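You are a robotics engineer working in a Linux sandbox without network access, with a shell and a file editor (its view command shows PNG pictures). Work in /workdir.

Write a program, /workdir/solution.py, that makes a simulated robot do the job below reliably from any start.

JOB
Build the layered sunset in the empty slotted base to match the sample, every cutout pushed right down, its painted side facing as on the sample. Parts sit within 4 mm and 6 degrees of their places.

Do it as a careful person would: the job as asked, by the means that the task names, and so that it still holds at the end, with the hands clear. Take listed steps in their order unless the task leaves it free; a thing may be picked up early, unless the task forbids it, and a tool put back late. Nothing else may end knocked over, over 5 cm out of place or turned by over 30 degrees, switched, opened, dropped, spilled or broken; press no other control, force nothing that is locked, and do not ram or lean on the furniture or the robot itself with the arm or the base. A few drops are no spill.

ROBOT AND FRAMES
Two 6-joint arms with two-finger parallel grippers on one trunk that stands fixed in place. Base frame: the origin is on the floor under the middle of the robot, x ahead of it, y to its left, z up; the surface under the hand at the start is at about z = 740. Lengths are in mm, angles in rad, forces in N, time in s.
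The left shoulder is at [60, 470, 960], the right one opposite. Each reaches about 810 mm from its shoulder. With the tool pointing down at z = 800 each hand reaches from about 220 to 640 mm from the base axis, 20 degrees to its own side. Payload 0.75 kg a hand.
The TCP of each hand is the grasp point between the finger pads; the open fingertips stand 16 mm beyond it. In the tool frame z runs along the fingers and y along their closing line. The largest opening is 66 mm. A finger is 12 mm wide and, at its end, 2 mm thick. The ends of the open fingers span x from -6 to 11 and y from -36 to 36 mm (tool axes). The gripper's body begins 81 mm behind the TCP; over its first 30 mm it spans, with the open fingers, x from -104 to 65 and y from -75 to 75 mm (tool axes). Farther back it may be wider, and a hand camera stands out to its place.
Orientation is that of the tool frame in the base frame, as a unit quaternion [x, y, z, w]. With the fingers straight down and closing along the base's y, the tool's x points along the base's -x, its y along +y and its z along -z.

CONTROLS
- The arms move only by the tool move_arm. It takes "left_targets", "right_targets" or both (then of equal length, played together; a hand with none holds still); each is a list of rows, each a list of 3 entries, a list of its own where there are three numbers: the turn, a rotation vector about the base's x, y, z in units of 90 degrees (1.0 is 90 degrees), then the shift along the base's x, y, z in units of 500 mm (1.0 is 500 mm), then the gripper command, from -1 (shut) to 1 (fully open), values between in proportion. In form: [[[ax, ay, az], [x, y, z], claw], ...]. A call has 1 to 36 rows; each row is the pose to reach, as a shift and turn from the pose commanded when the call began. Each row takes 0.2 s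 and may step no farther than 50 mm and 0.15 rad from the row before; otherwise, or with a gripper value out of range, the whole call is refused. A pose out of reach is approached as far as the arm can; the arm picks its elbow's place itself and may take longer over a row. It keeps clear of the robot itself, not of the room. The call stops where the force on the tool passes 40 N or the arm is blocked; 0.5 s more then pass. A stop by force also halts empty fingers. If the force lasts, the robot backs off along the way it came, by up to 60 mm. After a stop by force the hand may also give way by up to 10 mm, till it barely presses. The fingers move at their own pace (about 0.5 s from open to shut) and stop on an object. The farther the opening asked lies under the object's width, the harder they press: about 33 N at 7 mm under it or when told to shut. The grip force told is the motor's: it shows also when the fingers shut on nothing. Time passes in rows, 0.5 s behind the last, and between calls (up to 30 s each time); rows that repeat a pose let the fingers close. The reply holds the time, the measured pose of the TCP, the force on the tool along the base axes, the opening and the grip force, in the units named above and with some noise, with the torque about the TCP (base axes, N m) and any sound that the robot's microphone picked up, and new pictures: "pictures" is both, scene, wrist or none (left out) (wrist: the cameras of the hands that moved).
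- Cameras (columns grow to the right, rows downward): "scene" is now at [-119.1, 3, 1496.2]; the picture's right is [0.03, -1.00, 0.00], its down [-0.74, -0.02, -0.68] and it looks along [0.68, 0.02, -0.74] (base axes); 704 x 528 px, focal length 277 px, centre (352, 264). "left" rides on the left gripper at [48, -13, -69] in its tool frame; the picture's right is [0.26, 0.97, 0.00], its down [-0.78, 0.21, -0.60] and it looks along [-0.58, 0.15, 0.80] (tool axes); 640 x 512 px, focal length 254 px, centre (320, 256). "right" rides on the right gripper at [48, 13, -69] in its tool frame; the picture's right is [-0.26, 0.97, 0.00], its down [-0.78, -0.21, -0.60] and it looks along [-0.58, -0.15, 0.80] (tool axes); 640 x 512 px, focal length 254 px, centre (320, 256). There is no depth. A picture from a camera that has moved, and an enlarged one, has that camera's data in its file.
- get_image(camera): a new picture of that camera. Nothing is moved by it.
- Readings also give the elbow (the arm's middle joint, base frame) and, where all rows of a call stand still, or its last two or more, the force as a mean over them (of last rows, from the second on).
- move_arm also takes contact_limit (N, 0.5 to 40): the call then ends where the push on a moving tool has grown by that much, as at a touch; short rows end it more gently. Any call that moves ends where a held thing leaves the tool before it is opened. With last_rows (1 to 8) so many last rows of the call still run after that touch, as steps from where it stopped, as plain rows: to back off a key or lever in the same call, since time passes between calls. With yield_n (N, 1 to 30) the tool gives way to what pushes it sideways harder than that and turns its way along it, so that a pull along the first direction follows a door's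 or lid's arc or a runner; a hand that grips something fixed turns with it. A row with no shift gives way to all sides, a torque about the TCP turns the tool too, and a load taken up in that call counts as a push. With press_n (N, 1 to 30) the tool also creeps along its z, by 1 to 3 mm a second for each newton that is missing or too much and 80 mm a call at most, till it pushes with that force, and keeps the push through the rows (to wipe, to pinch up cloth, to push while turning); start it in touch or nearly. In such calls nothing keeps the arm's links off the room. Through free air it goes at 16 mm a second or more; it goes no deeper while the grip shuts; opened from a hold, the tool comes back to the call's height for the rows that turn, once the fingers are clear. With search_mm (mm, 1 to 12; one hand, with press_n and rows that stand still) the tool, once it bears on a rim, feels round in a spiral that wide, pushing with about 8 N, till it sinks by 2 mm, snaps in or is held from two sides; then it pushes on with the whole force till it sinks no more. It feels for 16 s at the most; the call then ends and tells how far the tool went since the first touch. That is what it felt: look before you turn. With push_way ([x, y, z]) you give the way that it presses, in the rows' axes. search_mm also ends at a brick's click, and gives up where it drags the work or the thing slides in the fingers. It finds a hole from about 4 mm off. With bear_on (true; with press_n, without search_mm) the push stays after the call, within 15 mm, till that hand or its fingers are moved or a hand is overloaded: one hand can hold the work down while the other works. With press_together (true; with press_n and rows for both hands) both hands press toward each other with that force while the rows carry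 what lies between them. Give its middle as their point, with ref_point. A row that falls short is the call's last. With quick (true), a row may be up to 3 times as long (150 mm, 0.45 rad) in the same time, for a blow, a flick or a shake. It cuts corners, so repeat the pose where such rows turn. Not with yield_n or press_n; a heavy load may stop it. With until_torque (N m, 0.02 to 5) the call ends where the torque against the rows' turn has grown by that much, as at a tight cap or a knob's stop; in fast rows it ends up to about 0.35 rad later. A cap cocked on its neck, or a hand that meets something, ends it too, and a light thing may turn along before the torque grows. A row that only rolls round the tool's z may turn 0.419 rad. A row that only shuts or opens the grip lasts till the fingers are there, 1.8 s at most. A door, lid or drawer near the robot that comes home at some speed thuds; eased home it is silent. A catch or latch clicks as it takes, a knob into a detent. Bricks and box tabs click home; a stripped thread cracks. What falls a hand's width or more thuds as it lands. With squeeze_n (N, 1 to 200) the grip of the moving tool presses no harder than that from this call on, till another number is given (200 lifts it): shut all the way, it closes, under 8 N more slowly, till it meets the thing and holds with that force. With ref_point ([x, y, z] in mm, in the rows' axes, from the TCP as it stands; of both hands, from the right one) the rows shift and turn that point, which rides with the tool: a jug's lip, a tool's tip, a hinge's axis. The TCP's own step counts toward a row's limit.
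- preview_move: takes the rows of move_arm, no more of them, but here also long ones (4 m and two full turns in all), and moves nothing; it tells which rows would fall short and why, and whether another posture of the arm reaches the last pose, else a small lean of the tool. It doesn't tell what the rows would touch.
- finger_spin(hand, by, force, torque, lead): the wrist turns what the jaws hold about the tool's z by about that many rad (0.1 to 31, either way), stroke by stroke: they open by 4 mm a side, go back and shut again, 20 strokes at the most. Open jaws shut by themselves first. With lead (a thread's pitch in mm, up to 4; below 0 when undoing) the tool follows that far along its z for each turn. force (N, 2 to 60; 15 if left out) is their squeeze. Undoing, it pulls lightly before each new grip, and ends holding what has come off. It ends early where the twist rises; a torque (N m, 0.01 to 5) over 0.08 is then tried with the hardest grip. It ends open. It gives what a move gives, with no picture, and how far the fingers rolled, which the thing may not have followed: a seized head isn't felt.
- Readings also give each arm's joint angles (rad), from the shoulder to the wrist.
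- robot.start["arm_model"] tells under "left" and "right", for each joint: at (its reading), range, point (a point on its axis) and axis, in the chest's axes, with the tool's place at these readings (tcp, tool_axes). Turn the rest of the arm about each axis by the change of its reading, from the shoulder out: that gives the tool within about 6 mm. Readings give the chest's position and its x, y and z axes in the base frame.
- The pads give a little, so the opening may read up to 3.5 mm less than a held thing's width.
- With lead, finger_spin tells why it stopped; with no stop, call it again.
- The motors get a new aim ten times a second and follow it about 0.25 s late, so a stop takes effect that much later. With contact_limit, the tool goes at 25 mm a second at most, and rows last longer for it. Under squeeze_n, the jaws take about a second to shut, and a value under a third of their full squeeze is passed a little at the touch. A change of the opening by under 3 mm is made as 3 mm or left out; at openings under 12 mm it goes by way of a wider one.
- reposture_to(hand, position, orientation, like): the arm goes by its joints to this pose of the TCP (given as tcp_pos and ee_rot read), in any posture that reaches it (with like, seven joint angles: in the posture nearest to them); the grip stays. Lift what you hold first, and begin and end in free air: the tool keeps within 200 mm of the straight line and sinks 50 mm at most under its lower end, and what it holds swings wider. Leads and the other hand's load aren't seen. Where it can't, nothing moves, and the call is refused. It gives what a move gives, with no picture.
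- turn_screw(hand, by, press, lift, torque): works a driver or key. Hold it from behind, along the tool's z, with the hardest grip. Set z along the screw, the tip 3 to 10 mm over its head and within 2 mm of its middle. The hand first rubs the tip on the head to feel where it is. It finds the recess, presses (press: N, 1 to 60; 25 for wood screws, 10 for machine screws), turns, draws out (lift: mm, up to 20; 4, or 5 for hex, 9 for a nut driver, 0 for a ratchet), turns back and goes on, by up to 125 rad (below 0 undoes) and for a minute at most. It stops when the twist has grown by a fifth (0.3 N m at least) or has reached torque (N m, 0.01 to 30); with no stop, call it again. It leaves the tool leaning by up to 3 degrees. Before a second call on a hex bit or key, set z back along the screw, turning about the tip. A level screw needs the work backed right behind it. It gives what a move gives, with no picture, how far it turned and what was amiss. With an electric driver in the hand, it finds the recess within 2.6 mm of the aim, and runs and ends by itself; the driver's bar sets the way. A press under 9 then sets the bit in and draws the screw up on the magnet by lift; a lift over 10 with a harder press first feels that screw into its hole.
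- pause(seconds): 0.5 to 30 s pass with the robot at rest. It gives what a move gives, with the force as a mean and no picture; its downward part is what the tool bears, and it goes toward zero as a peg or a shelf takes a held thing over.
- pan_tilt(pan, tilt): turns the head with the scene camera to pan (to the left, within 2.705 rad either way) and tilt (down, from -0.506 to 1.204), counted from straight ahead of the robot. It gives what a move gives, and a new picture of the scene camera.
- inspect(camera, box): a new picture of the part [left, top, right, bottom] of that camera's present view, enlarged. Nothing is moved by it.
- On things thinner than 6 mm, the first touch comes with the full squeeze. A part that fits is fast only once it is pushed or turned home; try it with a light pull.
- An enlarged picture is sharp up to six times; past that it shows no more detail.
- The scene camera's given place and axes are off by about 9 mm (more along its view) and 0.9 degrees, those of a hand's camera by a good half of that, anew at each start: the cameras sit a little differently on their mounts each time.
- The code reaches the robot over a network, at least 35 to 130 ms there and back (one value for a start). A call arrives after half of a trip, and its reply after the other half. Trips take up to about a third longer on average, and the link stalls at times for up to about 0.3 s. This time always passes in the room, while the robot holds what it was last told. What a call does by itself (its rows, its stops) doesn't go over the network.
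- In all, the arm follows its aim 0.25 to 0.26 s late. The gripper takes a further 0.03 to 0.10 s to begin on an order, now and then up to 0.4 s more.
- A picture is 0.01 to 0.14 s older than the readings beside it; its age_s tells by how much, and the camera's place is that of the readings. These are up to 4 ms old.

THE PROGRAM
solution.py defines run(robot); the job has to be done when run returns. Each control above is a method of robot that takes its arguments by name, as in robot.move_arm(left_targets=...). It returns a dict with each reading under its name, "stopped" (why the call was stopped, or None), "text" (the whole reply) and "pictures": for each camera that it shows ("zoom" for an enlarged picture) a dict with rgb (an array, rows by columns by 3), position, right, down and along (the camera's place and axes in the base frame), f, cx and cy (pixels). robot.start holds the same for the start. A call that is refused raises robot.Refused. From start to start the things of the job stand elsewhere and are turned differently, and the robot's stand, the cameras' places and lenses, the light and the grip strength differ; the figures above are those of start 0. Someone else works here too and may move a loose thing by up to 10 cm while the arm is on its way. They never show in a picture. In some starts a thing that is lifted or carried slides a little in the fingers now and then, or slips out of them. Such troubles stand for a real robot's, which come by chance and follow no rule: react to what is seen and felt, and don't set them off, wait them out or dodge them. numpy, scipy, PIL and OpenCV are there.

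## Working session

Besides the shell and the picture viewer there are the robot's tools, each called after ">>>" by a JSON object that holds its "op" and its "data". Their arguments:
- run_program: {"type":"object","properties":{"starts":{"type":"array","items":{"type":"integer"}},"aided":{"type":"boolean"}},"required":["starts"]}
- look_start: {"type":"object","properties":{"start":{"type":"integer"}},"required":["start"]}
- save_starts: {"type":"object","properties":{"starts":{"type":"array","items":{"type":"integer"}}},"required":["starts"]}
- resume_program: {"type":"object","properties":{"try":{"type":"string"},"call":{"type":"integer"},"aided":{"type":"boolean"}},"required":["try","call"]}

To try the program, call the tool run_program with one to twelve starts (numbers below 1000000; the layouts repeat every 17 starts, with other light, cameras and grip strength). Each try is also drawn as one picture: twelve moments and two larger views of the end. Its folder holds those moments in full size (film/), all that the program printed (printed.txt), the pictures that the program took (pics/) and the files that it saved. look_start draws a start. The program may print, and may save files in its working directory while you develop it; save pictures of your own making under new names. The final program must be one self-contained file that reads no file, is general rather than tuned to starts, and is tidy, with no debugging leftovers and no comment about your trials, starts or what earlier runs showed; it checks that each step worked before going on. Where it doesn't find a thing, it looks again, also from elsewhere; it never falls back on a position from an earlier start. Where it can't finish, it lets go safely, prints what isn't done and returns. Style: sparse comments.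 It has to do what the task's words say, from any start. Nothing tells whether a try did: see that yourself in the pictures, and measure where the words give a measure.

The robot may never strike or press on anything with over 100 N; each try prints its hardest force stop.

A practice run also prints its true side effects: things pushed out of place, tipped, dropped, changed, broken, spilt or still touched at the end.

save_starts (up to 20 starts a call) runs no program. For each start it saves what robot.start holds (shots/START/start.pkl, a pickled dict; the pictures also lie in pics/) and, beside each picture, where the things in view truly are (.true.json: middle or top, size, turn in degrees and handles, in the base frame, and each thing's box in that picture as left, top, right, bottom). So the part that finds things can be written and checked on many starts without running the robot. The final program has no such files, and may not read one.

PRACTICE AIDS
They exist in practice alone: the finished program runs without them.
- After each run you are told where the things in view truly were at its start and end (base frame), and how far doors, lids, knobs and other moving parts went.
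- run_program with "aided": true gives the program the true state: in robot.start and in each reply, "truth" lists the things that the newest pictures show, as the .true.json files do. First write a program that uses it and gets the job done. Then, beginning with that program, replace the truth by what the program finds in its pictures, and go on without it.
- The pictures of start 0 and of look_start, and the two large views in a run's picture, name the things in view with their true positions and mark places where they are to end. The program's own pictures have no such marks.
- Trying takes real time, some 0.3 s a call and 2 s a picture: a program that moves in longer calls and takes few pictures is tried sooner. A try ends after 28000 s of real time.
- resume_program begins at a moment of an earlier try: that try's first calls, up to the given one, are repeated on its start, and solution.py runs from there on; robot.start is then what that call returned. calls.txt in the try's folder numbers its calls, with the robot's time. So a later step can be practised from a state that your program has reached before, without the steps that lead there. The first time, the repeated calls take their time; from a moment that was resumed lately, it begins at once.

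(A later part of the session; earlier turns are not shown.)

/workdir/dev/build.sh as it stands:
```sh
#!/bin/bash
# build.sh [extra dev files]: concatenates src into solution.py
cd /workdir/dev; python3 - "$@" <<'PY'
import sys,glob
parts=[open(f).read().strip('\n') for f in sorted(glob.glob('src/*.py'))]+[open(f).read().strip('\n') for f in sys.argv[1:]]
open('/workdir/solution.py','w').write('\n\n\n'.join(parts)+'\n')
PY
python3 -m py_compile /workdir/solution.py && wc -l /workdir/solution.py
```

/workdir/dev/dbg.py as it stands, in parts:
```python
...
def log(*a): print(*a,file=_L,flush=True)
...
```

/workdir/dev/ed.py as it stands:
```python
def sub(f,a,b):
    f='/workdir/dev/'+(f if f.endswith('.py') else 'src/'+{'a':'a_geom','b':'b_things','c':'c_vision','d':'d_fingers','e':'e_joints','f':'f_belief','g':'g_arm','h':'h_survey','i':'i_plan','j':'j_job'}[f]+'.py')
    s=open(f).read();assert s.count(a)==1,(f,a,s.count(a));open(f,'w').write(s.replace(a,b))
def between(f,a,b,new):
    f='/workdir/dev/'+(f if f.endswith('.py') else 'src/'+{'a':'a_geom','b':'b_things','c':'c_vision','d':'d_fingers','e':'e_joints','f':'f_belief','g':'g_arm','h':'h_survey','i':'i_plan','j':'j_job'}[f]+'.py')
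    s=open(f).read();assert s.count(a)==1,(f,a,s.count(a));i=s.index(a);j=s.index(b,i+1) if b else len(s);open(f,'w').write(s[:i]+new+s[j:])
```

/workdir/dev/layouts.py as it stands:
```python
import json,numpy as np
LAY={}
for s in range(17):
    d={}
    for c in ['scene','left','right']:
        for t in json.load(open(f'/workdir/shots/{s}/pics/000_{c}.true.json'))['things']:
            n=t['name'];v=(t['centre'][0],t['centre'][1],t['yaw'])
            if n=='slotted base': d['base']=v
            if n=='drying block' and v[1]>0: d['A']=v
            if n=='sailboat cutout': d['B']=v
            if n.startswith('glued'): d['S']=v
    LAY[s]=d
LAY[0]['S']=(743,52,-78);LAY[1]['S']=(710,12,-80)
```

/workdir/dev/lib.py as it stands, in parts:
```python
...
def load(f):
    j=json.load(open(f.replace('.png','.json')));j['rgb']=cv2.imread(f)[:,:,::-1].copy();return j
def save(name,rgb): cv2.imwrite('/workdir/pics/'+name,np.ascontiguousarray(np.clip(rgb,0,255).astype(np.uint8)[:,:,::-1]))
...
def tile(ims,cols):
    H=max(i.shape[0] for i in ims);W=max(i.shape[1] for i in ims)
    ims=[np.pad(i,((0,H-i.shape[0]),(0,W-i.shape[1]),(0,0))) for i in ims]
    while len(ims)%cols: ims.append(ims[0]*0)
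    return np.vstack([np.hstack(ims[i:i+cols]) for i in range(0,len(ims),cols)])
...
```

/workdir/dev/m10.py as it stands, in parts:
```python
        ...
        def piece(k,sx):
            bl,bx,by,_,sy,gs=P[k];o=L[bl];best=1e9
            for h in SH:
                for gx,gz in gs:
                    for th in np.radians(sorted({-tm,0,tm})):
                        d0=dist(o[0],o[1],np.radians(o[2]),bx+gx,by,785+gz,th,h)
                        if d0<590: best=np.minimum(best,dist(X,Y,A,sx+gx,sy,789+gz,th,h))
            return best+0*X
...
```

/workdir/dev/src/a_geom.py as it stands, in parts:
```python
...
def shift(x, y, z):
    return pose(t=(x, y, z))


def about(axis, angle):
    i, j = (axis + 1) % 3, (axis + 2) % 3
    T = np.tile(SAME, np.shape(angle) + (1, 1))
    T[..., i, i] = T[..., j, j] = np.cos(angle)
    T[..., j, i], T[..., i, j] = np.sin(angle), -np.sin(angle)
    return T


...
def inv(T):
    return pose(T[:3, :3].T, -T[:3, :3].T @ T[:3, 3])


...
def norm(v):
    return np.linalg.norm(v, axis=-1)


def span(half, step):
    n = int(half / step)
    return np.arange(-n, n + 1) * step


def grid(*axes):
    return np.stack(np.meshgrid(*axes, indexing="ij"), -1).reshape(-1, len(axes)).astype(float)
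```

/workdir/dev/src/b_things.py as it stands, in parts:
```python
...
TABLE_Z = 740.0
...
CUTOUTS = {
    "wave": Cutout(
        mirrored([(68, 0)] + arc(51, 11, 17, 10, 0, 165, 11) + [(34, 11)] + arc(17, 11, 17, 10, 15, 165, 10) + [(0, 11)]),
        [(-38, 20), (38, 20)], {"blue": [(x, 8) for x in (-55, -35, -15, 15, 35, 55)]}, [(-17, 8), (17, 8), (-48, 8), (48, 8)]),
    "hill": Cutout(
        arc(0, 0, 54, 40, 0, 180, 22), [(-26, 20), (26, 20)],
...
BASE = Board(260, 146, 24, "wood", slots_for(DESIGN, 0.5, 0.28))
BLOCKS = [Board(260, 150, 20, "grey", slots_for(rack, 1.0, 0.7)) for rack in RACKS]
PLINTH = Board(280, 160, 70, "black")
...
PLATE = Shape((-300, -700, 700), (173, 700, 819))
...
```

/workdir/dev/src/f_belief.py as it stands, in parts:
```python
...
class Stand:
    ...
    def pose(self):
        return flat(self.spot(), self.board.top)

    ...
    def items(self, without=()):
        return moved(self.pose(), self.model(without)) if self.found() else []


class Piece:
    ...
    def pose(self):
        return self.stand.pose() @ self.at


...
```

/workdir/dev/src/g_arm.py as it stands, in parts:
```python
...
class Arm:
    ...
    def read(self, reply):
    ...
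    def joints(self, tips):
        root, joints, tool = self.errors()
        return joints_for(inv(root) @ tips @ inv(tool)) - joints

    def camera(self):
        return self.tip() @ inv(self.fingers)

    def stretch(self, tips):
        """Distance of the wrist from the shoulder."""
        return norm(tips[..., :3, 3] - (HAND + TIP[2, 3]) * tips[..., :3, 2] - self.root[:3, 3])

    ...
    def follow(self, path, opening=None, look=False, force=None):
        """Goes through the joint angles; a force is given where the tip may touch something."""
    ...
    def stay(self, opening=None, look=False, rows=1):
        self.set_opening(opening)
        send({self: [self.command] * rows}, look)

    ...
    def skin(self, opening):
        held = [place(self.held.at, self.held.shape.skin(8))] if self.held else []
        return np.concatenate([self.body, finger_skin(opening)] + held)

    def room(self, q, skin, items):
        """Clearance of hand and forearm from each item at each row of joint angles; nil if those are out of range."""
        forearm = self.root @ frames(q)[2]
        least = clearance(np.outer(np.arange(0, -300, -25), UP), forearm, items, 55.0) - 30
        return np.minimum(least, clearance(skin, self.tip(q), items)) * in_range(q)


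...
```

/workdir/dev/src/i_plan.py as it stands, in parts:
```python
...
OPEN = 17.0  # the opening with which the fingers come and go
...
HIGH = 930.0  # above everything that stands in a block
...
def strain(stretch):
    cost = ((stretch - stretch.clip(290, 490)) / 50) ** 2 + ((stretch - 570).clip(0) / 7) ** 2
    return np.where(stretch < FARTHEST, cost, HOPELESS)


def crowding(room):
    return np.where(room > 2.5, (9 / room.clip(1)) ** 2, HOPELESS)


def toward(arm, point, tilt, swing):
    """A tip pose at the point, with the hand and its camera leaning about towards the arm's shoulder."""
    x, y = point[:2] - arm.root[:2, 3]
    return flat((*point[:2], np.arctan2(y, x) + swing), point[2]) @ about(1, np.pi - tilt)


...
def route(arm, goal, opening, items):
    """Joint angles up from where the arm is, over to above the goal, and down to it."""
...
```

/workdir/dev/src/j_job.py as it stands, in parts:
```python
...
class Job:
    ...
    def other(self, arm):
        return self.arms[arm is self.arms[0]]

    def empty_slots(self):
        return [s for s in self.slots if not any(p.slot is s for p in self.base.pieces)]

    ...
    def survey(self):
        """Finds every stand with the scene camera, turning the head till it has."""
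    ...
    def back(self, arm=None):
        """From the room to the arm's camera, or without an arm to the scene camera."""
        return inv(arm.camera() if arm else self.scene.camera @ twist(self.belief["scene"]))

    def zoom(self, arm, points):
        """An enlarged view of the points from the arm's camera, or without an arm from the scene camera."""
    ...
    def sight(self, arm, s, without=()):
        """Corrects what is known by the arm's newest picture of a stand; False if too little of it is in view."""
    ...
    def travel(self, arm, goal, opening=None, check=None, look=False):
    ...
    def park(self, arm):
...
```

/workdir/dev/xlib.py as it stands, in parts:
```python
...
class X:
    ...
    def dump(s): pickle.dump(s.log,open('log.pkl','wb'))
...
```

```bash
cd /workdir/runs; for d in 033*; do echo == $d; grep -h -E "SIDE|INSERT" $d/log.txt | cut -c1-120 | awk '/INSERT/{k=$2;n=0} /SIDE/{ if(n++<2) print k, $0}'; done | head -70; grep -h "draw lag" 033_start100/log.txt | cut -c1-200
```

```text
== 033_start100
wave     SIDE None 0.47 board 0.85 piece 0.99 n106 [-0.3 -0.  -0.8  0.1  0.1  0. ]
wave     SIDE None 0.45 board 0.81 piece 0.96 n90 [-0.3 -0.  -0.5  0.   0.2  0.1]
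short     SIDE None 0.46 board 0.73 piece 0.00 n0 [0. 0. 0. 0. 0. 0.]
short     SIDE None 0.45 board 0.73 piece 0.00 n0 [ 0.  0.  0.  0.  0. -0.]
lighthouse     SIDE None 0.49 board 0.72 piece 0.80 n49 [-0.2 -0.  -2.4 -0.3  0.5  0. ]
lighthouse     SIDE None 0.48 board 0.68 piece 1.00 n22 [-0.4  0.   0.5 -0.  -1.   0.1]
hill     SIDE None 0.49 board 0.76 piece 0.97 n88 [ 0.4 -0.   0.5 -0.2  0.9  0.1]
hill     SIDE None 0.48 board 0.75 piece 0.99 n73 [ 0.4 -0.   0.4 -0.   0.9  0.1]
mountain     SIDE None 0.52 board 0.76 piece 0.95 n306 [ 0.   0.1 -0.3 -0.1  0.   0.1]
mountain     SIDE None 0.51 board 0.77 piece 0.97 n302 [-0.1  0.1 -2.  -0.1  0.6  0.2]
sun     SIDE None 0.54 board 0.73 piece 1.00 n148 [-1.3 -0.  -0.9  0.2  0.3 -0.3]
sun     SIDE None 0.53 board 0.70 piece 1.00 n120 [-0.4 -0.   0.6  0.3  0.4 -0.2]
cloud     SIDE None 0.54 board 0.74 piece 0.91 n132 [-0.6 -0.  -0.   0.1 -0.2 -0.2]
sailboat     SIDE None 0.50 board 0.68 piece 0.96 n68 [-0.2 -0.   0.2  0.  -0.1 -0.1]
cloud     SIDE None 0.54 board 0.71 piece 0.88 n102 [-0.5 -0.  -0.3 -0.1 -0.1 -0. ]
sky     SIDE None 0.56 board 0.77 piece 0.98 n507 [ 0.  -0.2 -0.3  0.1 -0.  -0. ]
sky     SIDE None 0.55 board 0.74 piece 0.99 n537 [-0.  -0.2 -0.7  0.2  0.1 -0.1]
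tall     SIDE None 0.46 board 0.68 piece 0.89 n33 [-0.9 -0.  -0.8 -0.1 -0.3  0.2]
== 033_start104
wave     SIDE None 0.38 board 0.98 piece 0.93 n71 [ 0.4 -0.  -0.1 -0.5 -0.4 -0. ]
short     SIDE right 0.44 board 0.99 piece 0.00 n0 [ 0.  0.  0. -0.  0. -0.]
short     SIDE None 0.41 board 0.96 piece 0.00 n0 [ 0.  0.  0.  0. -0.  0.]
lighthouse     SIDE right 0.55 board 0.98 piece 0.78 n138 [-0.2 -0.   0.4  0.3  0.9  0. ]
hill     SIDE right 0.47 board 0.90 piece 0.00 n0 [ 0.  0.  0. -0.  0.  0.]
hill     SIDE None 0.44 board 0.88 piece 0.93 n43 [-1.1 -0.  -0.4  0.1 -0.7  0. ]
sailboat     SIDE None 0.43 board 0.89 piece 0.95 n91 [-0.  -0.  -0.1  0.1 -0.1 -0.3]
cloud     SIDE None 0.48 board 0.89 piece 0.97 n132 [ 0.4 -0.  -0.5  0.2 -0.  -0.2]
mountain     SIDE None 0.46 board 0.86 piece 0.96 n215 [-0.1 -0.   0.2 -0.   0.2  0.1]
mountain     SIDE None 0.45 board 0.88 piece 0.96 n185 [-0.2 -0.   0.2 -0.   0.3  0.1]
sun     SIDE None 0.48 board 0.87 piece 0.95 n129 [-0.4 -0.  -0.6  0.  -0.  -0.4]
sun     SIDE None 0.46 board 0.86 piece 0.97 n91 [-0.4 -0.   0.1 -0.1  0.7 -0.4]
cloud     SIDE right 0.52 board 0.92 piece 0.00 n0 [ 0.  0.  0. -0. -0. -0.]
cloud     SIDE None 0.50 board 0.88 piece 0.96 n82 [-1.5 -0.  -1.4 -0.1  0.3  0.1]
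sky     SIDE right 0.59 board 0.92 piece 0.99 n393 [-0.5 -0.  -0.8  0.1 -0.   0.2]
tall     SIDE None 0.42 board 0.88 piece 0.98 n43 [-0.2 -0.  -1.1 -0.  -0.5  0. ]
tall     SIDE None 0.41 board 0.89 piece 0.90 n28 [ 0.6 -0.  -1.5 -0.  -0.7  0. ]
== 033_start106
cloud     SIDE right 0.77 board 0.00 piece 0.00 n0 [0. 0. 0. 0. 0. 0.]
hill     SIDE right 0.79 board 0.00 piece 0.00 n0 [0. 0. 0. 0. 0. 0.]
short     SIDE right 0.82 board 0.00 piece 0.00 n0 [ 0.  0.  0. -0.  0. -0.]
short     SIDE right 0.81 board 0.00 piece 0.00 n0 [ 0.  0.  0. -0.  0. -0.]
mountain     SIDE left 0.76 board 0.93 piece 0.80 n63 [ 0.1  0.  -0.9  0.3  0.2  0.1]
mountain     SIDE left 0.73 board 0.93 piece 0.92 n47 [-0.5 -0.   0.2  0.2 -0.3  0.1]
sun     SIDE left 0.78 board 0.85 piece 0.00 n0 [ 0.  0.  0.  0.  0. -0.]
cloud     SIDE left 0.79 board 0.85 piece 0.00 n0 [ 0.  0.  0.  0.  0. -0.]
cloud     SIDE left 0.77 board 0.85 piece 0.00 n0 [ 0.  0.  0. -0.  0.  0.]
wave     SIDE left 0.73 board 0.85 piece 0.00 n0 [0. 0. 0. 0. 0. 0.]
sailboat     SIDE left 0.74 board 0.86 piece 0.00 n0 [ 0.  0.  0. -0. -0. -0.]
sky     SIDE right 0.77 board 0.00 piece 0.00 n0 [ 0.  0.  0.  0. -0. -0.]
tall     SIDE right 0.80 board 0.00 piece 0.00 n0 [ 0.  0.  0. -0.  0. -0.]
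lighthouse     SIDE right 0.83 board 0.00 piece 0.00 n0 [ 0.  0.  0.  0.  0. -0.]
== 033_start108
cloud     SIDE right 0.80 board 0.96 piece 0.87 n162 [ 1.5  0.  -6.5  0.5 -1.3  0.1]
short     SIDE right 0.78 board 0.96 piece 0.00 n0 [ 0.  0.  0. -0.  0.  0.]
lighthouse     SIDE right 0.75 board 0.97 piece 0.82 n122 [ 0.4  0.  -3.1  0.4 -0.1  0. ]
hill     SIDE right 0.79 board 0.93 piece 0.00 n0 [ 0.  0.  0.  0. -0. -0.]
hill     SIDE right 0.78 board 0.92 piece 0.00 n0 [ 0.  0.  0.  0.  0. -0.]
mountain     SIDE left 0.74 board 0.93 piece 0.90 n130 [-0.2  0.  -0.9 -0.  -0.1  0.2]
sun     SIDE right 0.81 board 0.90 piece 0.98 n42 [-0.2 -0.   0.4 -0.  -0.6 -0. ]
sun     SIDE right 0.81 board 0.89 piece 0.98 n40 [ 0.  -0.  -2.2 -0.2 -0.4 -0. ]
wave     SIDE left 0.76 board 0.88 piece 0.95 n60 [ 0.4  0.  -0.3 -0.2 -0.1  0.1]
sailboat     SIDE left 0.75 board 0.90 piece 0.95 n21 [-0.4 -0.   0.6 -0.   0.9 -0. ]
sailboat     SIDE left 0.73 board 0.89 piece 0.00 n0 [ 0.  0.  0.  0. -0.  0.]
cloud     SIDE left 0.74 board 0.90 piece 0.00 n0 [0. 0. 0. 0. 0. 0.]
sky     SIDE right 0.82 board 0.86 piece 0.93 n252 [ 0.3  0.  -0.2  0.2  0.1  0.1]
sky     SIDE right 0.81 board 0.86 piece 0.96 n208 [-0.1  0.  -0.4 -0.  -0.1  0.2]
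tall     SIDE right 0.79 board 0.85 piece 0.00 n0 [ 0.  0.  0. -0.  0. -0.]
tall     SIDE right 0.78 board 0.86 piece 0.00 n0 [ 0.  0.  0. -0.  0.  0.]
  #30 draw lag [-1.1  4.2  2.1] [-0.2  0.9 -2.7 -1.1  0.7 -0.5] [ 12.6 -66.  -10. ] 13.6 [6.5, -0.9, 0.3] [0.13, -0.29, 0.08]
  #31 draw lag [-1.9  4.8  2.7] [ 1.   0.3 -4.1 -1.4  0.5 -1.2] [ 12.3 -66.1 -10.7] 13.6 [6.4, -1.2, -0.3] [0.15, -0.35, 0.2]
  #32 draw lag [-3.5  5.1  3.2] [ 1.3  0.5 -4.2 -1.1  0.2 -1.2] [ 12.3 -66.  -10.9] 13.6 [5.2, -2.0, 0.7] [0.08, -0.36, 0.2]
  #33 draw lag [-4.6  5.2  3.2] [ 1.6  0.3 -3.8 -1.2  0.4 -1.3] [ 12.5 -66.  -10.7] 13.9 [3.6, -1.6, 1.0] [0.17, -0.26, 0.25]
  #34 draw lag [-3.7  4.9  3.4] [ 1.8  0.4 -4.2 -1.2  0.1 -1.4] [ 12.9 -66.1 -10.9] 13.6 [4.7, -3.1, -1.7] [0.03, -0.19, 0.26]
  #35 draw lag [ 4.6 10.7  6.1] [ 1.3  0.4 -3.7 -1.1  0.3 -1. ] [ 13.  -66.  -10.6] 13.6 [3.4, -1.4, -0.3] [0.01, -0.42, 0.26]
  #36 draw lag [1.8 8.8 6.2] [ 1.6 -0.  -3.2 -1.3  0.1 -1.2] [ 13.2 -66.4  -9.9] 13.6 [-2.1, 7.5, 1.2] [-0.1, -0.34, 0.41]
```

```bash
cd /workdir/runs; grep -n -A25 "INSERT sky" 033_start100/log.txt | cut -c1-170 | head -40; python3 - <<'E'
import re
L=open('/workdir/runs/033_start100/log.txt').read()
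i=L.index('TEXT #35');print(L[i-600:i+1200])
E
```

```text
489: INSERT sky D 478
490-  #201 l n23 miss [ 0.  -1.  -0.3] [-2  6 -8  2  5 -2] [-1  1 -1  1 -1 -1] 
491-   #201 sight base 0.81 n448 [ 0.3  0.  -0.1  0.1  0.   0. ]
492-  #202 l n9 miss [ 1.6  1.9 -0.4] [ 5 -3  7  0 -6  4] [ 1  1  1 -1 -1  1] 
493-   #202 sight base 0.80 n636 [-0.   0.1 -0.  -0.   0.1 -0. ]
494-   #202 piece sky 0.59 n189 [-0.1 -0.1  0.1  0.2  0.   0.2]
495-   #202 piece sky 0.90 n315 [-1.6  1.  -0.3  2.4  1.9  0.9]
496-    scores 0.39 0.72 [-5.6  5.8 -0.3  2.2  1.8  0.7]
497-    SIDE None 0.56 board 0.77 piece 0.98 n507 [ 0.  -0.2 -0.3  0.1 -0.  -0. ]
498-   #203 TAB [[-1.8, 2.2, 17.8], [-1.8, 3.0, 18.0]] [ 0.3 -0.1  0.3] w 5.3 F [0.4, -1.6, 0.4]
499-  #204 l n3 miss [-0.4 -0.2  0.3] [-1 -1  0  1  0  2] [-1  1  1 -1 -1  1] 
500-    HOVER [[0.1, 0.2, 3.8], [0.1, -0.5, 3.8]]
501-  #205 l n5 miss [ 0.3 -0.3  0.3] [ 1  1 -3 -3  2  0] [ 1  1  1 -1 -1  0] 
502-   #205 sight base 0.80 n606 [ 0.3  0.2 -0.  -0.   0.1 -0. ]
503-   #205 piece sky 0.61 n196 [-0.1 -0.1  0.1  0.2  0.   0.2]
504-   #205 piece sky 0.91 n318 [-1.4  1.  -0.4  2.2  2.   0.7]
505-    scores 0.42 0.70 [-5.7  5.6 -0.2  2.1  2.   0.7]
506-    SIDE None 0.55 board 0.74 piece 0.99 n537 [-0.  -0.2 -0.7  0.2  0.1 -0.1]
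507-   #206 TAB [[0.2, -0.4, -6.9], [0.2, 0.1, -6.5]] [-0.1 -0.1  0.2] w 5.3 F [-0.8, 0.6, 1.0]
508-  #207 l n3 miss [-0.3  1.1 -0.4] [ 1  1 -1  0  7 -1] [-1  1  1  1 -1  1] 
509-   #207 sight base 0.80 n598 [-0.2 -0.  -0.   0.  -0.   0. ]
510-   #207 piece sky 0.97 n291 [-0.   0.8  0.1  2.3  0.   0.6]
511-   #207 piece sky 0.76 n204 [ 0.  -0.4  1.2 -0.6  0.1 -0.2]
512-    scores 0.66 0.54 [-0.3 -7.1  1.5 -2.7  0.1 -0.7]
513-   #207 TAB [[-1.6, 4.7, -13.9], [-1.7, 6.0, -14.7]] [1.9 0.3 0.5] w 5.3 F [-0.4, 0.3, 7.0]
514-  #208 l n1 miss [0.2 0.  0.1] [ 0  1 -2  0  3  3] [0 0 0 0 0 0] 
2] [ 12.3 -66.  -10.9] 13.6 [5.2, -2.0, 0.7] [0.08, -0.36, 0.2]
  #33 l n6 miss [-3.1  1.7 -2.5] [  4   4   3 -23   4 -14] [-1 -1  1 -1 -1  1] 
   #33 sight base 0.92 n239 [-1.7 -0.4  0.2 -0.  -0.   1.3]
  #33 draw lag [-4.6  5.2  3.2] [ 1.6  0.3 -3.8 -1.2  0.4 -1.3] [ 12.5 -66.  -10.7] 13.9 [3.6, -1.6, 1.0] [0.17, -0.26, 0.25]
  #34 l n6 miss [-2.3  1.  -2.9] [  5   5   3 -25  -1 -14] [-1 -1  1 -1 -1  1] 
   #34 sight base 0.87 n222 [-2.  -0.5 -0.  -0.   0.   1.4]
  #34 draw lag [-3.7  4.9  3.4] [ 1.8  0.4 -4.2 -1.2  0.1 -1.4] [ 12.9 -66.1 -10.9] 13.6 [4.7, -3.1, -1.7] [0.03, -0.19, 0.26]
   TEXT #35 clock: 92.4|left_tcp_pos: [226.0, 36.6, 769.7]|left_ee_rot: [0.668, 0.742, -0.02, 0.044]|left_force: [3.4, -1.4, -0.3]|left_ft_torque: [0.01, -0.42, 0.26]|left_gripper_width: 13.6|left_grip_force: 28.8|left_joint angles: [1.208, 0.618, 0.0, 1.689, -0.009, 0.737, -0.255]|left_elbow: [139.0, 262.0, 11
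  #35 l n6 miss [ 6.7  3.8 -2.6] [ 23   7  -3 -17   5 -55] [-1 -1  1 -1 -1  1] 
   #35 sight base 0.88 n227 [-1.4 -0.4  0.  -0.   0.   1. ]
  #35 draw lag [ 4.6 10.7  6.1] [ 1.3  0.4 -3.7 -1.1  0.3 -1. ] [ 13.  -66.  -10.6] 13.6 [3.4, -1.4, -0.3] [0.01, -0.42, 0.26]
  #36 l n6 miss [ 3.5  1.5 -1.8] [ 16   6  -4 -21   4 -57] [-1  1 -1 -1  1  1] 
   #36 sight base 0.91 n235 [-1.7 -0.  -0.  -0.1 -0.2  1.2]
  #36 draw lag [1.8 8.8 6.2] [ 1.6 -0.  -3.2 -1.3  0.1 -1.2] [ 13.2 -66.4  -9.9] 13.6 [-2.1, 7.5, 1.2] [-0.1, -0.34, 0.41]
  #37 l n2 miss [-0.8 -0.8  0.3] [ -1   0   0  -2  -1 -36] [0 0 0 0 0 0] 
  #38 l n4 miss [ 6.7  3.8 -3.7] [ 16  10  -5   3   5 -40] [ 0 -1 -1  1  1 -1] 
SLID [289.8  63.4 -81.1]
    SURPRISE 79.56911980327459
  #39 l n25 miss [10.8  3.   1.1] [ 11  27 -21   6 -19 -50] [ 1 -1  1  1  1  1] 
FETCH wave right hold [17.  0.  8.] z [-0.05, 0.0, -1.0] D 278 cpu 18
```

```bash
cd /workdir/runs; sed -n 33,38p 033_start100/calls.txt | cut -c1-400; cat 033_start100/printed.txt; ls 031_start101 | grep -v '^o' ; cat 031_start101/printed.txt; ls 031_start101/pics | tail; cat 032_start110/printed.txt
```

```text
33 87.4 s move_arm
34 90.1 s move_arm
35 92.4 s move_arm
36 95.0 s move_arm
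37 96.8 s move_arm
38 98.4 s move_arm
calls 225 cpu 78 placed 11 []
calls.txt
film
film.png
log.txt
moves.pkl
pics
printed.txt
solution.py
Looking again: a move was stopped: stopped in row 6 (left hand): the held thing left the tool; the commanded pose is now the measured one
calls 181 cpu 55 placed 9 []
212_left.json
212_left.png
213_left.json
213_left.png
214_left.json
214_left.png
218_left.json
218_left.png
220_scene.json
220_scene.png
Looking again: a move was stopped: stopped in row 10 (right hand): the held thing left the tool; the commanded pose is now the measured one
calls 158 cpu 46 placed 6 []
```

```bash
cd /workdir/dev; cp -r src src_bak5; cat > x6.py <<'E'
# ======== DEV: drops for data
SIDE_ALWAYS=False
def vantage(arm, point, eyes, items):
    options = grid(np.arange(0, 1, 0.15), span(1.5, 0.5))
    tips = np.array([toward(arm, point, tilt, swing) @ shift(0, 0, (point[2] - HIGH - 30) / np.cos(tilt)) for tilt, swing in options])
    costs = strain(arm.stretch(tips)) + crowding(arm.room(arm.joints(tips), arm.skin(66), items).min(0) - 15)
    costs += (options[:, 0] / 0.5) ** 2 + (options[:,1]/3)**2+ sum(8 * np.exp(-(norm(tips[:, :3, 3] - eye[:3, 3]) / 100) ** 2) for eye in eyes)
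    return costs.min(), tips[costs.argmin()]
NAMES={id(v):k for k,v in CUTOUTS.items()};NAMES.update({id(BASE):'BASE',id(BLOCKS[0]):'B0',id(BLOCKS[1]):'B1',id(PLINTH):'PLINTH',id(PLATE):'PLATE'})
_deliver=Job.deliver;_S={}
def _pic(v): return dict(rgb=v.rgb.astype(np.uint8),f=v.f,cx=v.centre[0]+.5,cy=v.centre[1]+.5,right=v.camera[:3,0],down=v.camera[:3,1],along=v.camera[:3,2],position=v.camera[:3,3],free=v.free)
def deliver(j,arm):
    if not _S:
        _S['rng']=rng=np.random.default_rng(int(abs(j.robot.start['left_tcp_pos'][0]*10+j.robot.start['right_tcp_pos'][1]*100)));_S['n']=0;_S['k']=int(rng.integers(0,6));_S['done']=[]
    rng=_S['rng'];_S['n']+=1;piece=arm.held
    if _S['n']<=_S['k'] or piece.home[0] in _S['done'] or (_S['done'] and rng.random()<.4): return _deliver(j,arm)
    goal=j.base.pose()@piece.slot.at@shift(0,0,32)@inv(piece.at)
    over,down=route(arm,goal,arm.opening,j.items()+j.other(arm).items())
    path=over+down;k=int(rng.integers(2,min(len(path)-4,16)))
    arm.follow(path[:k]);arm.follow(path[k:k+2],OPEN)
    spot=(arm.tip()@piece.at)[:3,3];arm.held=None;log('DROP',piece.kind,k,spot)
    arm.stay(rows=4)
    j.survey()
    point=np.r_[spot[:2],TABLE_Z+20];views=[]
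    z=j.zoom(None,point+grid([-220,220],[-220,220],[0]));views.append((_pic(z),j.back()));eyes=[]
    for _ in range(3):
        c,tip=vantage(arm,point,eyes,j.items()+j.other(arm).items());eyes.append(tip)
        j.travel(arm,tip,66,look=True)
        for s in j.stands:
            try: j.sight(arm,s)
            except Trouble: pass
        views.append((_pic(arm.view),j.back(arm)))
    truth=[t for t in arm.reply.get('truth',[])]
    pickle.dump(dict(kind=piece.kind,spot=spot,views=views,items=[(NAMES[id(s)],T) for s,T in j.items()],truth=truth,arm=arm.name,slot=j.base.pose()@piece.slot.at,hold=inv(piece.at)),open('drop%d.pkl'%len(_S['done']),'wb'))
    print('DROP',piece.kind,k,spot,[(t['centre'],t.get('tilt')) for t in truth if piece.kind.split()[-1] in t['name']])
    _S['done'].append(piece.home[0]);j.slots.remove(piece.slot);j.park(arm)
    if len(_S['done'])==2: raise SystemError
Job.deliver=deliver
_run2=run
def run(robot):
    try: _run2(robot)
    except SystemError: pass
E
./build.sh dbg.py x6.py
```

```text
1752 /workdir/solution.py
```

>>> {"op": "run_program", "data": {"starts": [0,1,2], "aided": true}}

```text
start 0: the program ran to its end; ended at 342 s after 127 calls; force stops 0; side effects: none; picture: runs/034_start0/film.png
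truly, at the start (base frame, mm): slotted base middle [442.0, -63.0, 752.0], turned -15.0 degrees; sky panel middle [484.0, 275.0, 828.0], turned -96.0 degrees; lighthouse cutout middle [439.0, 375.0, 793.0], turned -96.0 degrees; cloud cutout middle [430.0, 291.0, 804.0], turned -96.0 degrees; tall pine cutout middle [420.0, 196.0, 791.0], turned -96.0 degrees; hill cutout middle [380.0, 341.0, 773.0], turned -96.0 degrees; short pine cutout middle [366.0, 207.0, 779.0], turned -96.0 degrees; mountain cutout middle [550.0, -345.0, 788.0], turned -87.0 degrees; sun cutout middle [490.0, -258.0, 804.0], turned -87.0 degrees; sailboat cutout middle [495.0, -348.0, 788.0], turned -87.0 degrees; cloud cutout middle [499.0, -437.0, 804.0], turned -87.0 degrees; wave cutout middle [440.0, -350.0, 763.0], turned -87.0 degrees; drying block middle [429.0, 281.0, 750.0], turned -96.0 degrees; drying block middle [495.0, -348.0, 750.0], turned -87.0 degrees
truly, at the end (base frame, mm): slotted base middle [340.0, -38.0, 752.0], turned -48.0 degrees; sky panel middle [483.0, 275.0, 828.0], turned -96.0 degrees; lighthouse cutout middle [432.0, 443.0, 755.0], turned 176.0 degrees; cloud cutout middle [430.0, 291.0, 804.0], turned -96.0 degrees; tall pine cutout middle [420.0, 197.0, 791.0], turned -96.0 degrees; hill cutout middle [275.0, -8.0, 777.0], turned -48.0 degrees; short pine cutout middle [267.0, -41.0, 783.0], turned -48.0 degrees; mountain cutout middle [548.0, -345.0, 788.0], turned -87.0 degrees; sun cutout middle [488.0, -258.0, 804.0], turned -87.0 degrees; sailboat cutout middle [506.0, -348.0, 793.0], turned -87.0 degrees; cloud cutout middle [497.0, -438.0, 804.0], turned -87.0 degrees; wave cutout middle [333.0, -114.0, 767.0], turned -48.0 degrees; drying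 block middle [492.0, -348.0, 750.0], turned -87.0 degrees; drying block middle [429.0, 281.0, 750.0], turned -96.0 degrees
DROP lighthouse 13 [445.4 327.4 934.5] [([432.0, 443.0, 755.0], 105)]
DROP sailboat 6 [ 487.3 -355.   907.4] [([506.0, -348.0, 793.0], 22)]

start 1: the program ran to its end; ended at 245 s after 85 calls; force stops 0; side effects: none; picture: runs/034_start1/film.png
truly, at the start (base frame, mm): slotted base middle [420.0, 88.0, 752.0], turned -95.0 degrees; sky panel middle [520.0, 398.0, 828.0], turned -94.0 degrees; lighthouse cutout middle [471.0, 496.0, 793.0], turned -94.0 degrees; cloud cutout middle [465.0, 411.0, 804.0], turned -94.0 degrees; tall pine cutout middle [459.0, 317.0, 791.0], turned -94.0 degrees; hill cutout middle [414.0, 460.0, 773.0], turned -94.0 degrees; short pine cutout middle [405.0, 325.0, 779.0], turned -94.0 degrees; mountain cutout middle [526.0, -243.0, 788.0], turned -108.0 degrees; sun cutout middle [501.0, -141.0, 804.0], turned -108.0 degrees; sailboat cutout middle [473.0, -227.0, 788.0], turned -108.0 degrees; cloud cutout middle [446.0, -312.0, 804.0], turned -108.0 degrees; wave cutout middle [421.0, -210.0, 763.0], turned -108.0 degrees; drying block middle [465.0, 401.0, 750.0], turned -94.0 degrees; drying block middle [473.0, -227.0, 750.0], turned -108.0 degrees
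truly, at the end (base frame, mm): slotted base middle [293.0, 37.0, 752.0], turned -93.0 degrees; sky panel middle [520.0, 398.0, 828.0], turned -94.0 degrees; lighthouse cutout middle [265.0, -147.0, 743.0], turned 175.0 degrees; cloud cutout middle [465.0, 412.0, 804.0], turned -94.0 degrees; tall pine cutout middle [459.0, 317.0, 791.0], turned -94.0 degrees; hill cutout middle [414.0, 460.0, 773.0], turned -94.0 degrees; short pine cutout middle [382.0, 260.0, 773.0], turned -92.0 degrees; mountain cutout middle [524.0, -244.0, 788.0], turned -108.0 degrees; sun cutout middle [500.0, -141.0, 804.0], turned -108.0 degrees; sailboat cutout middle [472.0, -227.0, 788.0], turned -108.0 degrees; cloud cutout middle [444.0, -313.0, 804.0], turned -108.0 degrees; wave cutout middle [234.0, -13.0, 767.0], turned -93.0 degrees; drying block middle [465.0, 402.0, 750.0], turned -94.0 degrees
DROP short pine 14 [350.5 192.1 948.3] [([459.0, 317.0, 791.0], 0), ([382.0, 260.0, 773.0], 0)]
Looking again: a move was stopped: stopped in row 8 (left hand): the held thing left the tool; the commanded pose is now the measured one
calls 85 cpu 38 placed 1 []

start 2: the program ran to its end; ended at 381 s after 145 calls; force stops 0; side effects: none; picture: runs/034_start2/film.png
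truly, at the start (base frame, mm): slotted base middle [476.0, 75.0, 752.0], turned -32.0 degrees; sky panel middle [507.0, 371.0, 828.0], turned -114.0 degrees; lighthouse cutout middle [495.0, 480.0, 793.0], turned -114.0 degrees; cloud cutout middle [460.0, 402.0, 804.0], turned -114.0 degrees; tall pine cutout middle [422.0, 315.0, 791.0], turned -114.0 degrees; hill cutout middle [428.0, 466.0, 773.0], turned -114.0 degrees; short pine cutout middle [374.0, 342.0, 779.0], turned -114.0 degrees; mountain cutout middle [588.0, -276.0, 788.0], turned -75.0 degrees; sun cutout middle [512.0, -203.0, 804.0], turned -75.0 degrees; sailboat cutout middle [535.0, -290.0, 788.0], turned -75.0 degrees; cloud cutout middle [557.0, -377.0, 804.0], turned -75.0 degrees; wave cutout middle [481.0, -304.0, 763.0], turned -75.0 degrees; drying block middle [456.0, 393.0, 750.0], turned -114.0 degrees; drying block middle [535.0, -290.0, 750.0], turned -75.0 degrees
truly, at the end (base frame, mm): slotted base middle [319.0, -22.0, 752.0], turned -61.0 degrees; sky panel middle [505.0, 372.0, 828.0], turned -113.0 degrees; lighthouse cutout middle [338.0, -116.0, 797.0], turned -61.0 degrees; cloud cutout middle [458.0, 403.0, 804.0], turned -113.0 degrees; tall pine cutout middle [421.0, 315.0, 791.0], turned -113.0 degrees; hill cutout middle [262.0, 22.0, 777.0], turned -61.0 degrees; short pine cutout middle [373.0, 342.0, 779.0], turned -114.0 degrees; mountain cutout middle [587.0, -276.0, 788.0], turned -75.0 degrees; sun cutout middle [511.0, -203.0, 804.0], turned -75.0 degrees; sailboat cutout middle [307.0, -59.0, 792.0], turned -61.0 degrees; cloud cutout middle [562.0, -375.0, 804.0], turned -75.0 degrees; wave cutout middle [295.0, -95.0, 767.0], turned -61.0 degrees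; drying block middle [454.0, 393.0, 750.0], turned -113.0 degrees
DROP short pine 11 [377.9 327.  952. ] [([422.0, 316.0, 791.0], 0), ([374.0, 342.0, 779.0], 0)]
DROP cloud 6 [ 560.1 -375.1  909.5] [([458.0, 403.0, 804.0], 0), ([562.0, -375.0, 804.0], 6)]
```

```bash
cd /workdir/dev; cat > m34.py <<'E'
from lib import *
def drops(*runs): return sorted(sum((glob.glob('/workdir/runs/%s_*/drop*.pkl'%r) for r in runs),[]))
if __name__=='__main__':
    ims=[]
    for f in drops(*sys.argv[1:]):
        d=pickle.load(open(f,'rb'));print(f,d['kind'],[v[0]['rgb'].shape for v in d['views']])
        ims+=[cv2.resize(v[0]['rgb'],(480,384),interpolation=cv2.INTER_AREA) for v in d['views']]
    print(d['truth'][0])
    save('t.png',tile(ims,4))
E
python3 m34.py 034; tail -30 ../runs/034_start1/log.txt | cut -c1-150
```

```text
/workdir/runs/034_start0/drop0.pkl lighthouse [(528, 704, 3), (512, 640, 3), (512, 640, 3), (512, 640, 3)]
/workdir/runs/034_start0/drop1.pkl sailboat [(528, 704, 3), (512, 640, 3), (512, 640, 3), (512, 640, 3)]
/workdir/runs/034_start1/drop0.pkl short pine [(528, 704, 3), (512, 640, 3), (512, 640, 3), (512, 640, 3)]
/workdir/runs/034_start2/drop0.pkl short pine [(528, 704, 3), (512, 640, 3), (512, 640, 3), (512, 640, 3)]
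/workdir/runs/034_start2/drop1.pkl cloud [(528, 704, 3), (512, 640, 3), (512, 640, 3), (512, 640, 3)]
{'name': 'slotted base', 'centre': [319.0, -22.0, 752.0], 'size': [260.0, 146.0, 24.0], 'yaw': -61.0, 'tilt': 0, 'foot_top_z': [740.0, 764.0]}
   #71 sight block 1 0.94 n332 [ 0.4  0.  -0.1 -0.   0.  -0. ]
   #71 sight block 2 0.83 n127 [-0.1  0.2  0.7  0.1 -0.   0.1]
   #71 sight sample 0.81 n362 [-0.1 -0.   0.4  0.  -0.  -0.1]
  #73 l n37 miss [ 1.2  2.4 -3. ] [ 3  1 10  0 -5  2] [-1  1 -1  1  1 -1] 
  #74 l n2 miss [ 0.5  0.2 -0.3] [ 2 -1  1 -1 -2  1] [-1  0 -1  0  1 -1] 
   #74 sight base 1.00 n182 [ 0.1  0.4  0.3  0.1 -0.1  0.1]
   #74 sight block 1 0.87 n316 [-0.  -0.2  0.3  0.   0.   0. ]
   #74 sight block 2 0.89 n138 [ 0.3 -0.3  0.5  0.1 -0.  -0.1]
   #74 sight sample 0.61 n87 [ 0.3  0.1 -0.2 -0.  -0.  -0. ]
  #75 l n32 miss [-0.3 -0.3  1.4] [-2 -9  1  0 -5 -1] [ 1 -1 -1 -1  1  1] 
FETCH lighthouse left hold [ 0.  0. 52.] z [0.29, 0.0, -0.96] D 434 cpu 32
  #76 l n9 miss [-0.9  1.  -0.6] [ 1  3 -3  5  6 -3] [ 1  1 -1 -1 -1  1] 
   #76 sight block 1 0.88 n749 [-0.1  0.3  0.1  0.1 -0.  -0. ]
  #77 l n6 miss [-1.  -0.9 -1.7] [ -1  -2  10  -2 -12   2] [ 0  1  1 -1 -1  1] 
   #77 sight block 1 0.92 n800 [ 0.2  0.1 -0.1 -0.  -0.1 -0. ]
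  #78 l n6 miss [1.2 0.4 0.6] [-2  2 -6  5  3  1] [ 1  1  1 -1 -1  1] 
   #78 sight block 1 0.91 n846 [-0.1 -0.2  0.1  0.  -0.  -0. ]
  #79 l n1 miss [-0.1 -0.1 -0.2] [-1  4 -6  3  8 -1] [ 1 -1  1 -1 -1  0] 
  #81 l n6 miss [-0.7 -0.8 -2.6] [ 0  7 -1 -3  2  1] [ 0 -1 -1  1  1 -1] 
 INSERT lighthouse D 508
  #82 l n27 miss [-4.   2.4  2.9] [ -6 -19  23   3  -7  -4] [-1  1 -1  1 -1 -1] 
   #82 sight base 0.95 n183 [-0.1  0.1  0.2 -0.   0.  -0.1]
TROUBLE #83 a move was stopped: stopped in row 8 (left hand): the held thing left the tool; the commanded pose is now the measured one
  #83 l n9 miss [ 4.  -0.6 34.2] [  6 -35 -57   7  88 -10] [0 0 0 0 0 0] stopped in row 8 (left hand): the held thing left the tool; the commanded pos
  #84 l n25 miss [ 0.9 -4.4 16.9] [ -3  -2 -57 -18  33  -6] [ 1 -1  1  1  1  1] 
  scene base 0.98
  scene block 1 0.9
  scene block 2 0.83
  scene sample 0.86
SURVEY [('base', array([295.6,  36.3, -93.3])), ('block 1', array([469.6, 400.1, -94.1])), ('block 2', array([ 473.7, -228.6, -108.2])), ('sample', ar
```

View /workdir/pics/t.png

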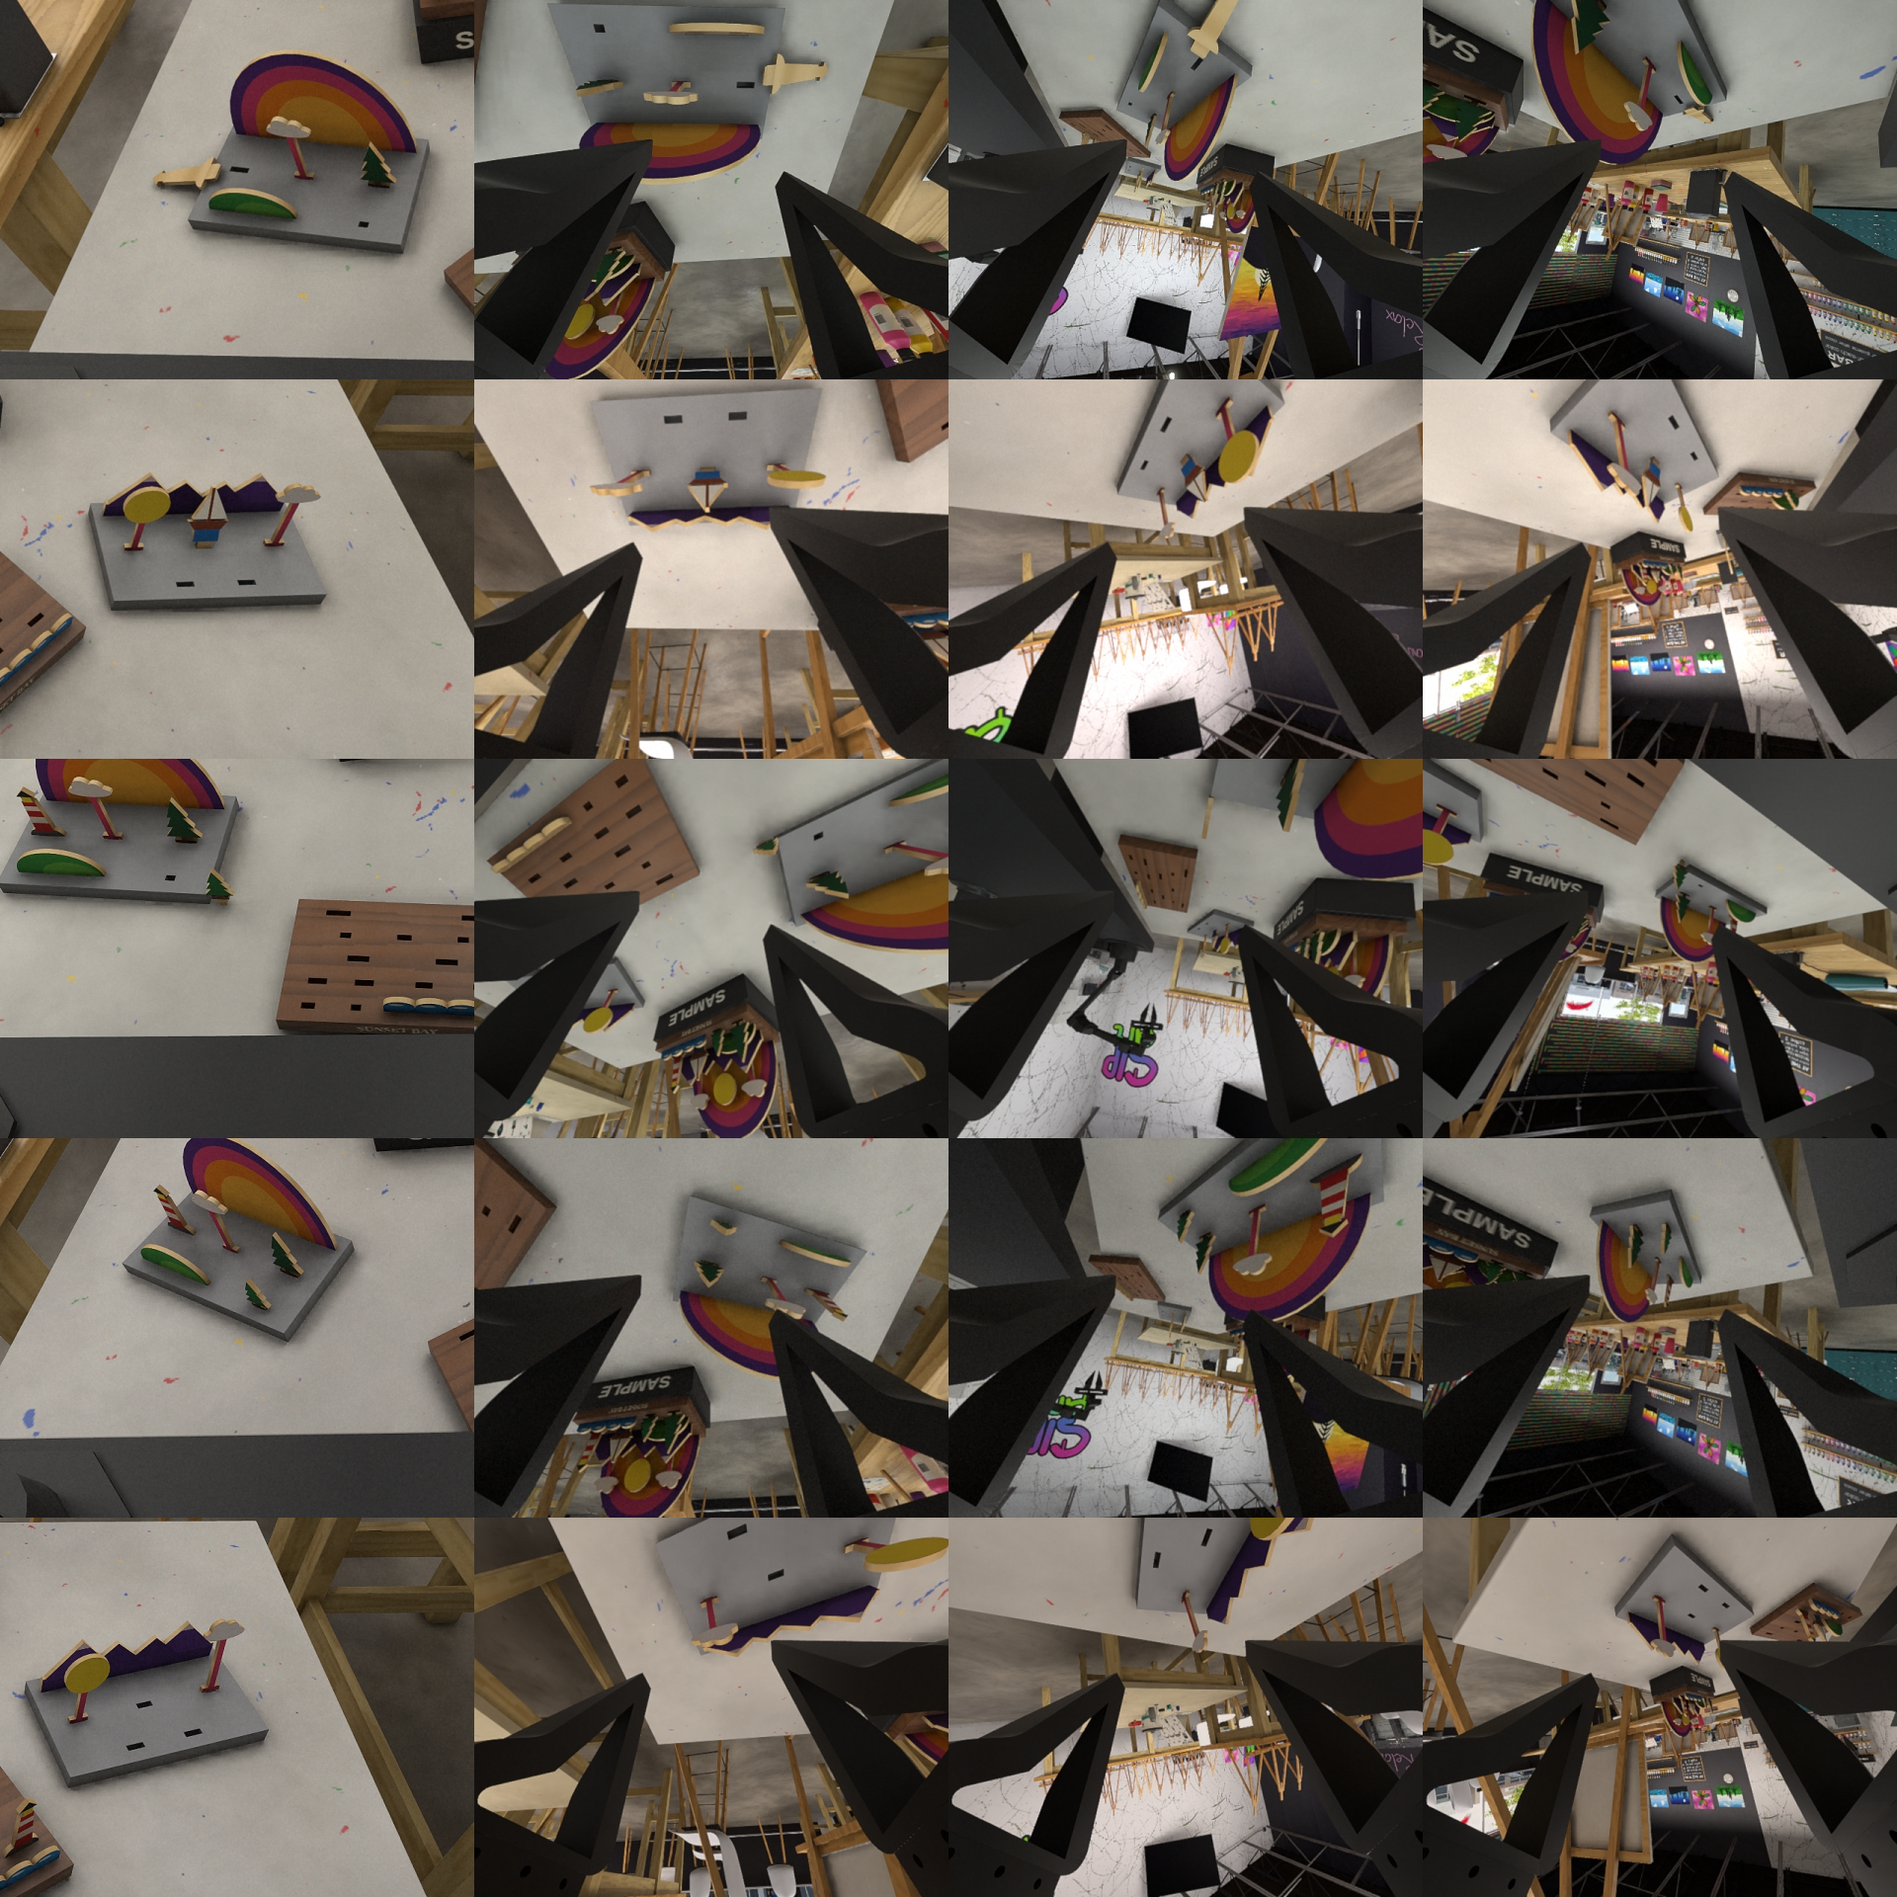

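```bash
cd /workdir/dev; python3 - <<'E'
from ed import *
between('x6.py','def vantage','NAMES=','''def vantage(arm, point, eyes, items):
    options = grid(np.arange(-0.3, 0.9, 0.15), span(0.4, 0.2), span(1.5, 0.75))
    tips = np.array([toward(arm, point, tilt, 0) @ about(0, lean) @ about(2, swing)
                     @ shift(30, 0, (point[2] - HIGH - 30) / np.cos(tilt) / np.cos(lean)) for tilt, lean, swing in options])
    costs = strain(arm.stretch(tips)) + crowding(arm.room(arm.joints(tips), arm.skin(66), items).min(0) - 15)
    costs += norm(options * [3, 2, 0.4]) ** 2 + sum(6 * np.exp(-(norm(tips[:, :3, 3] - eye[:3, 3]) / 80) ** 2) for eye in eyes)
    return costs.min(), tips[costs.argmin()]
''')
sub('x6.py','k=int(rng.integers(2,min(len(path)-4,16)))','k=int(rng.integers(5,len(path)-2))')
sub('x6.py',"int(rng.integers(0,6))","int(rng.integers(0,9))")
sub('x6.py',"if _S['n']<=_S['k'] or piece.home[0] in _S['done'] or (_S['done'] and rng.random()<.4): return","if _S['n']<=_S['k'] or (_S['done'] and rng.random()<.3 and len(j.empty_slots())>1): return")
sub('x6.py',"if len(_S['done'])==2: raise","if len(_S['done'])==3: raise")
sub('x6.py',"print('DROP',piece.kind,k,spot,[(t['centre'],t.get('tilt')) for t in truth if piece.kind.split()[-1] in t['name']])","pass")
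E
./build.sh dbg.py x6.py
```

```text
1753 /workdir/solution.py
```

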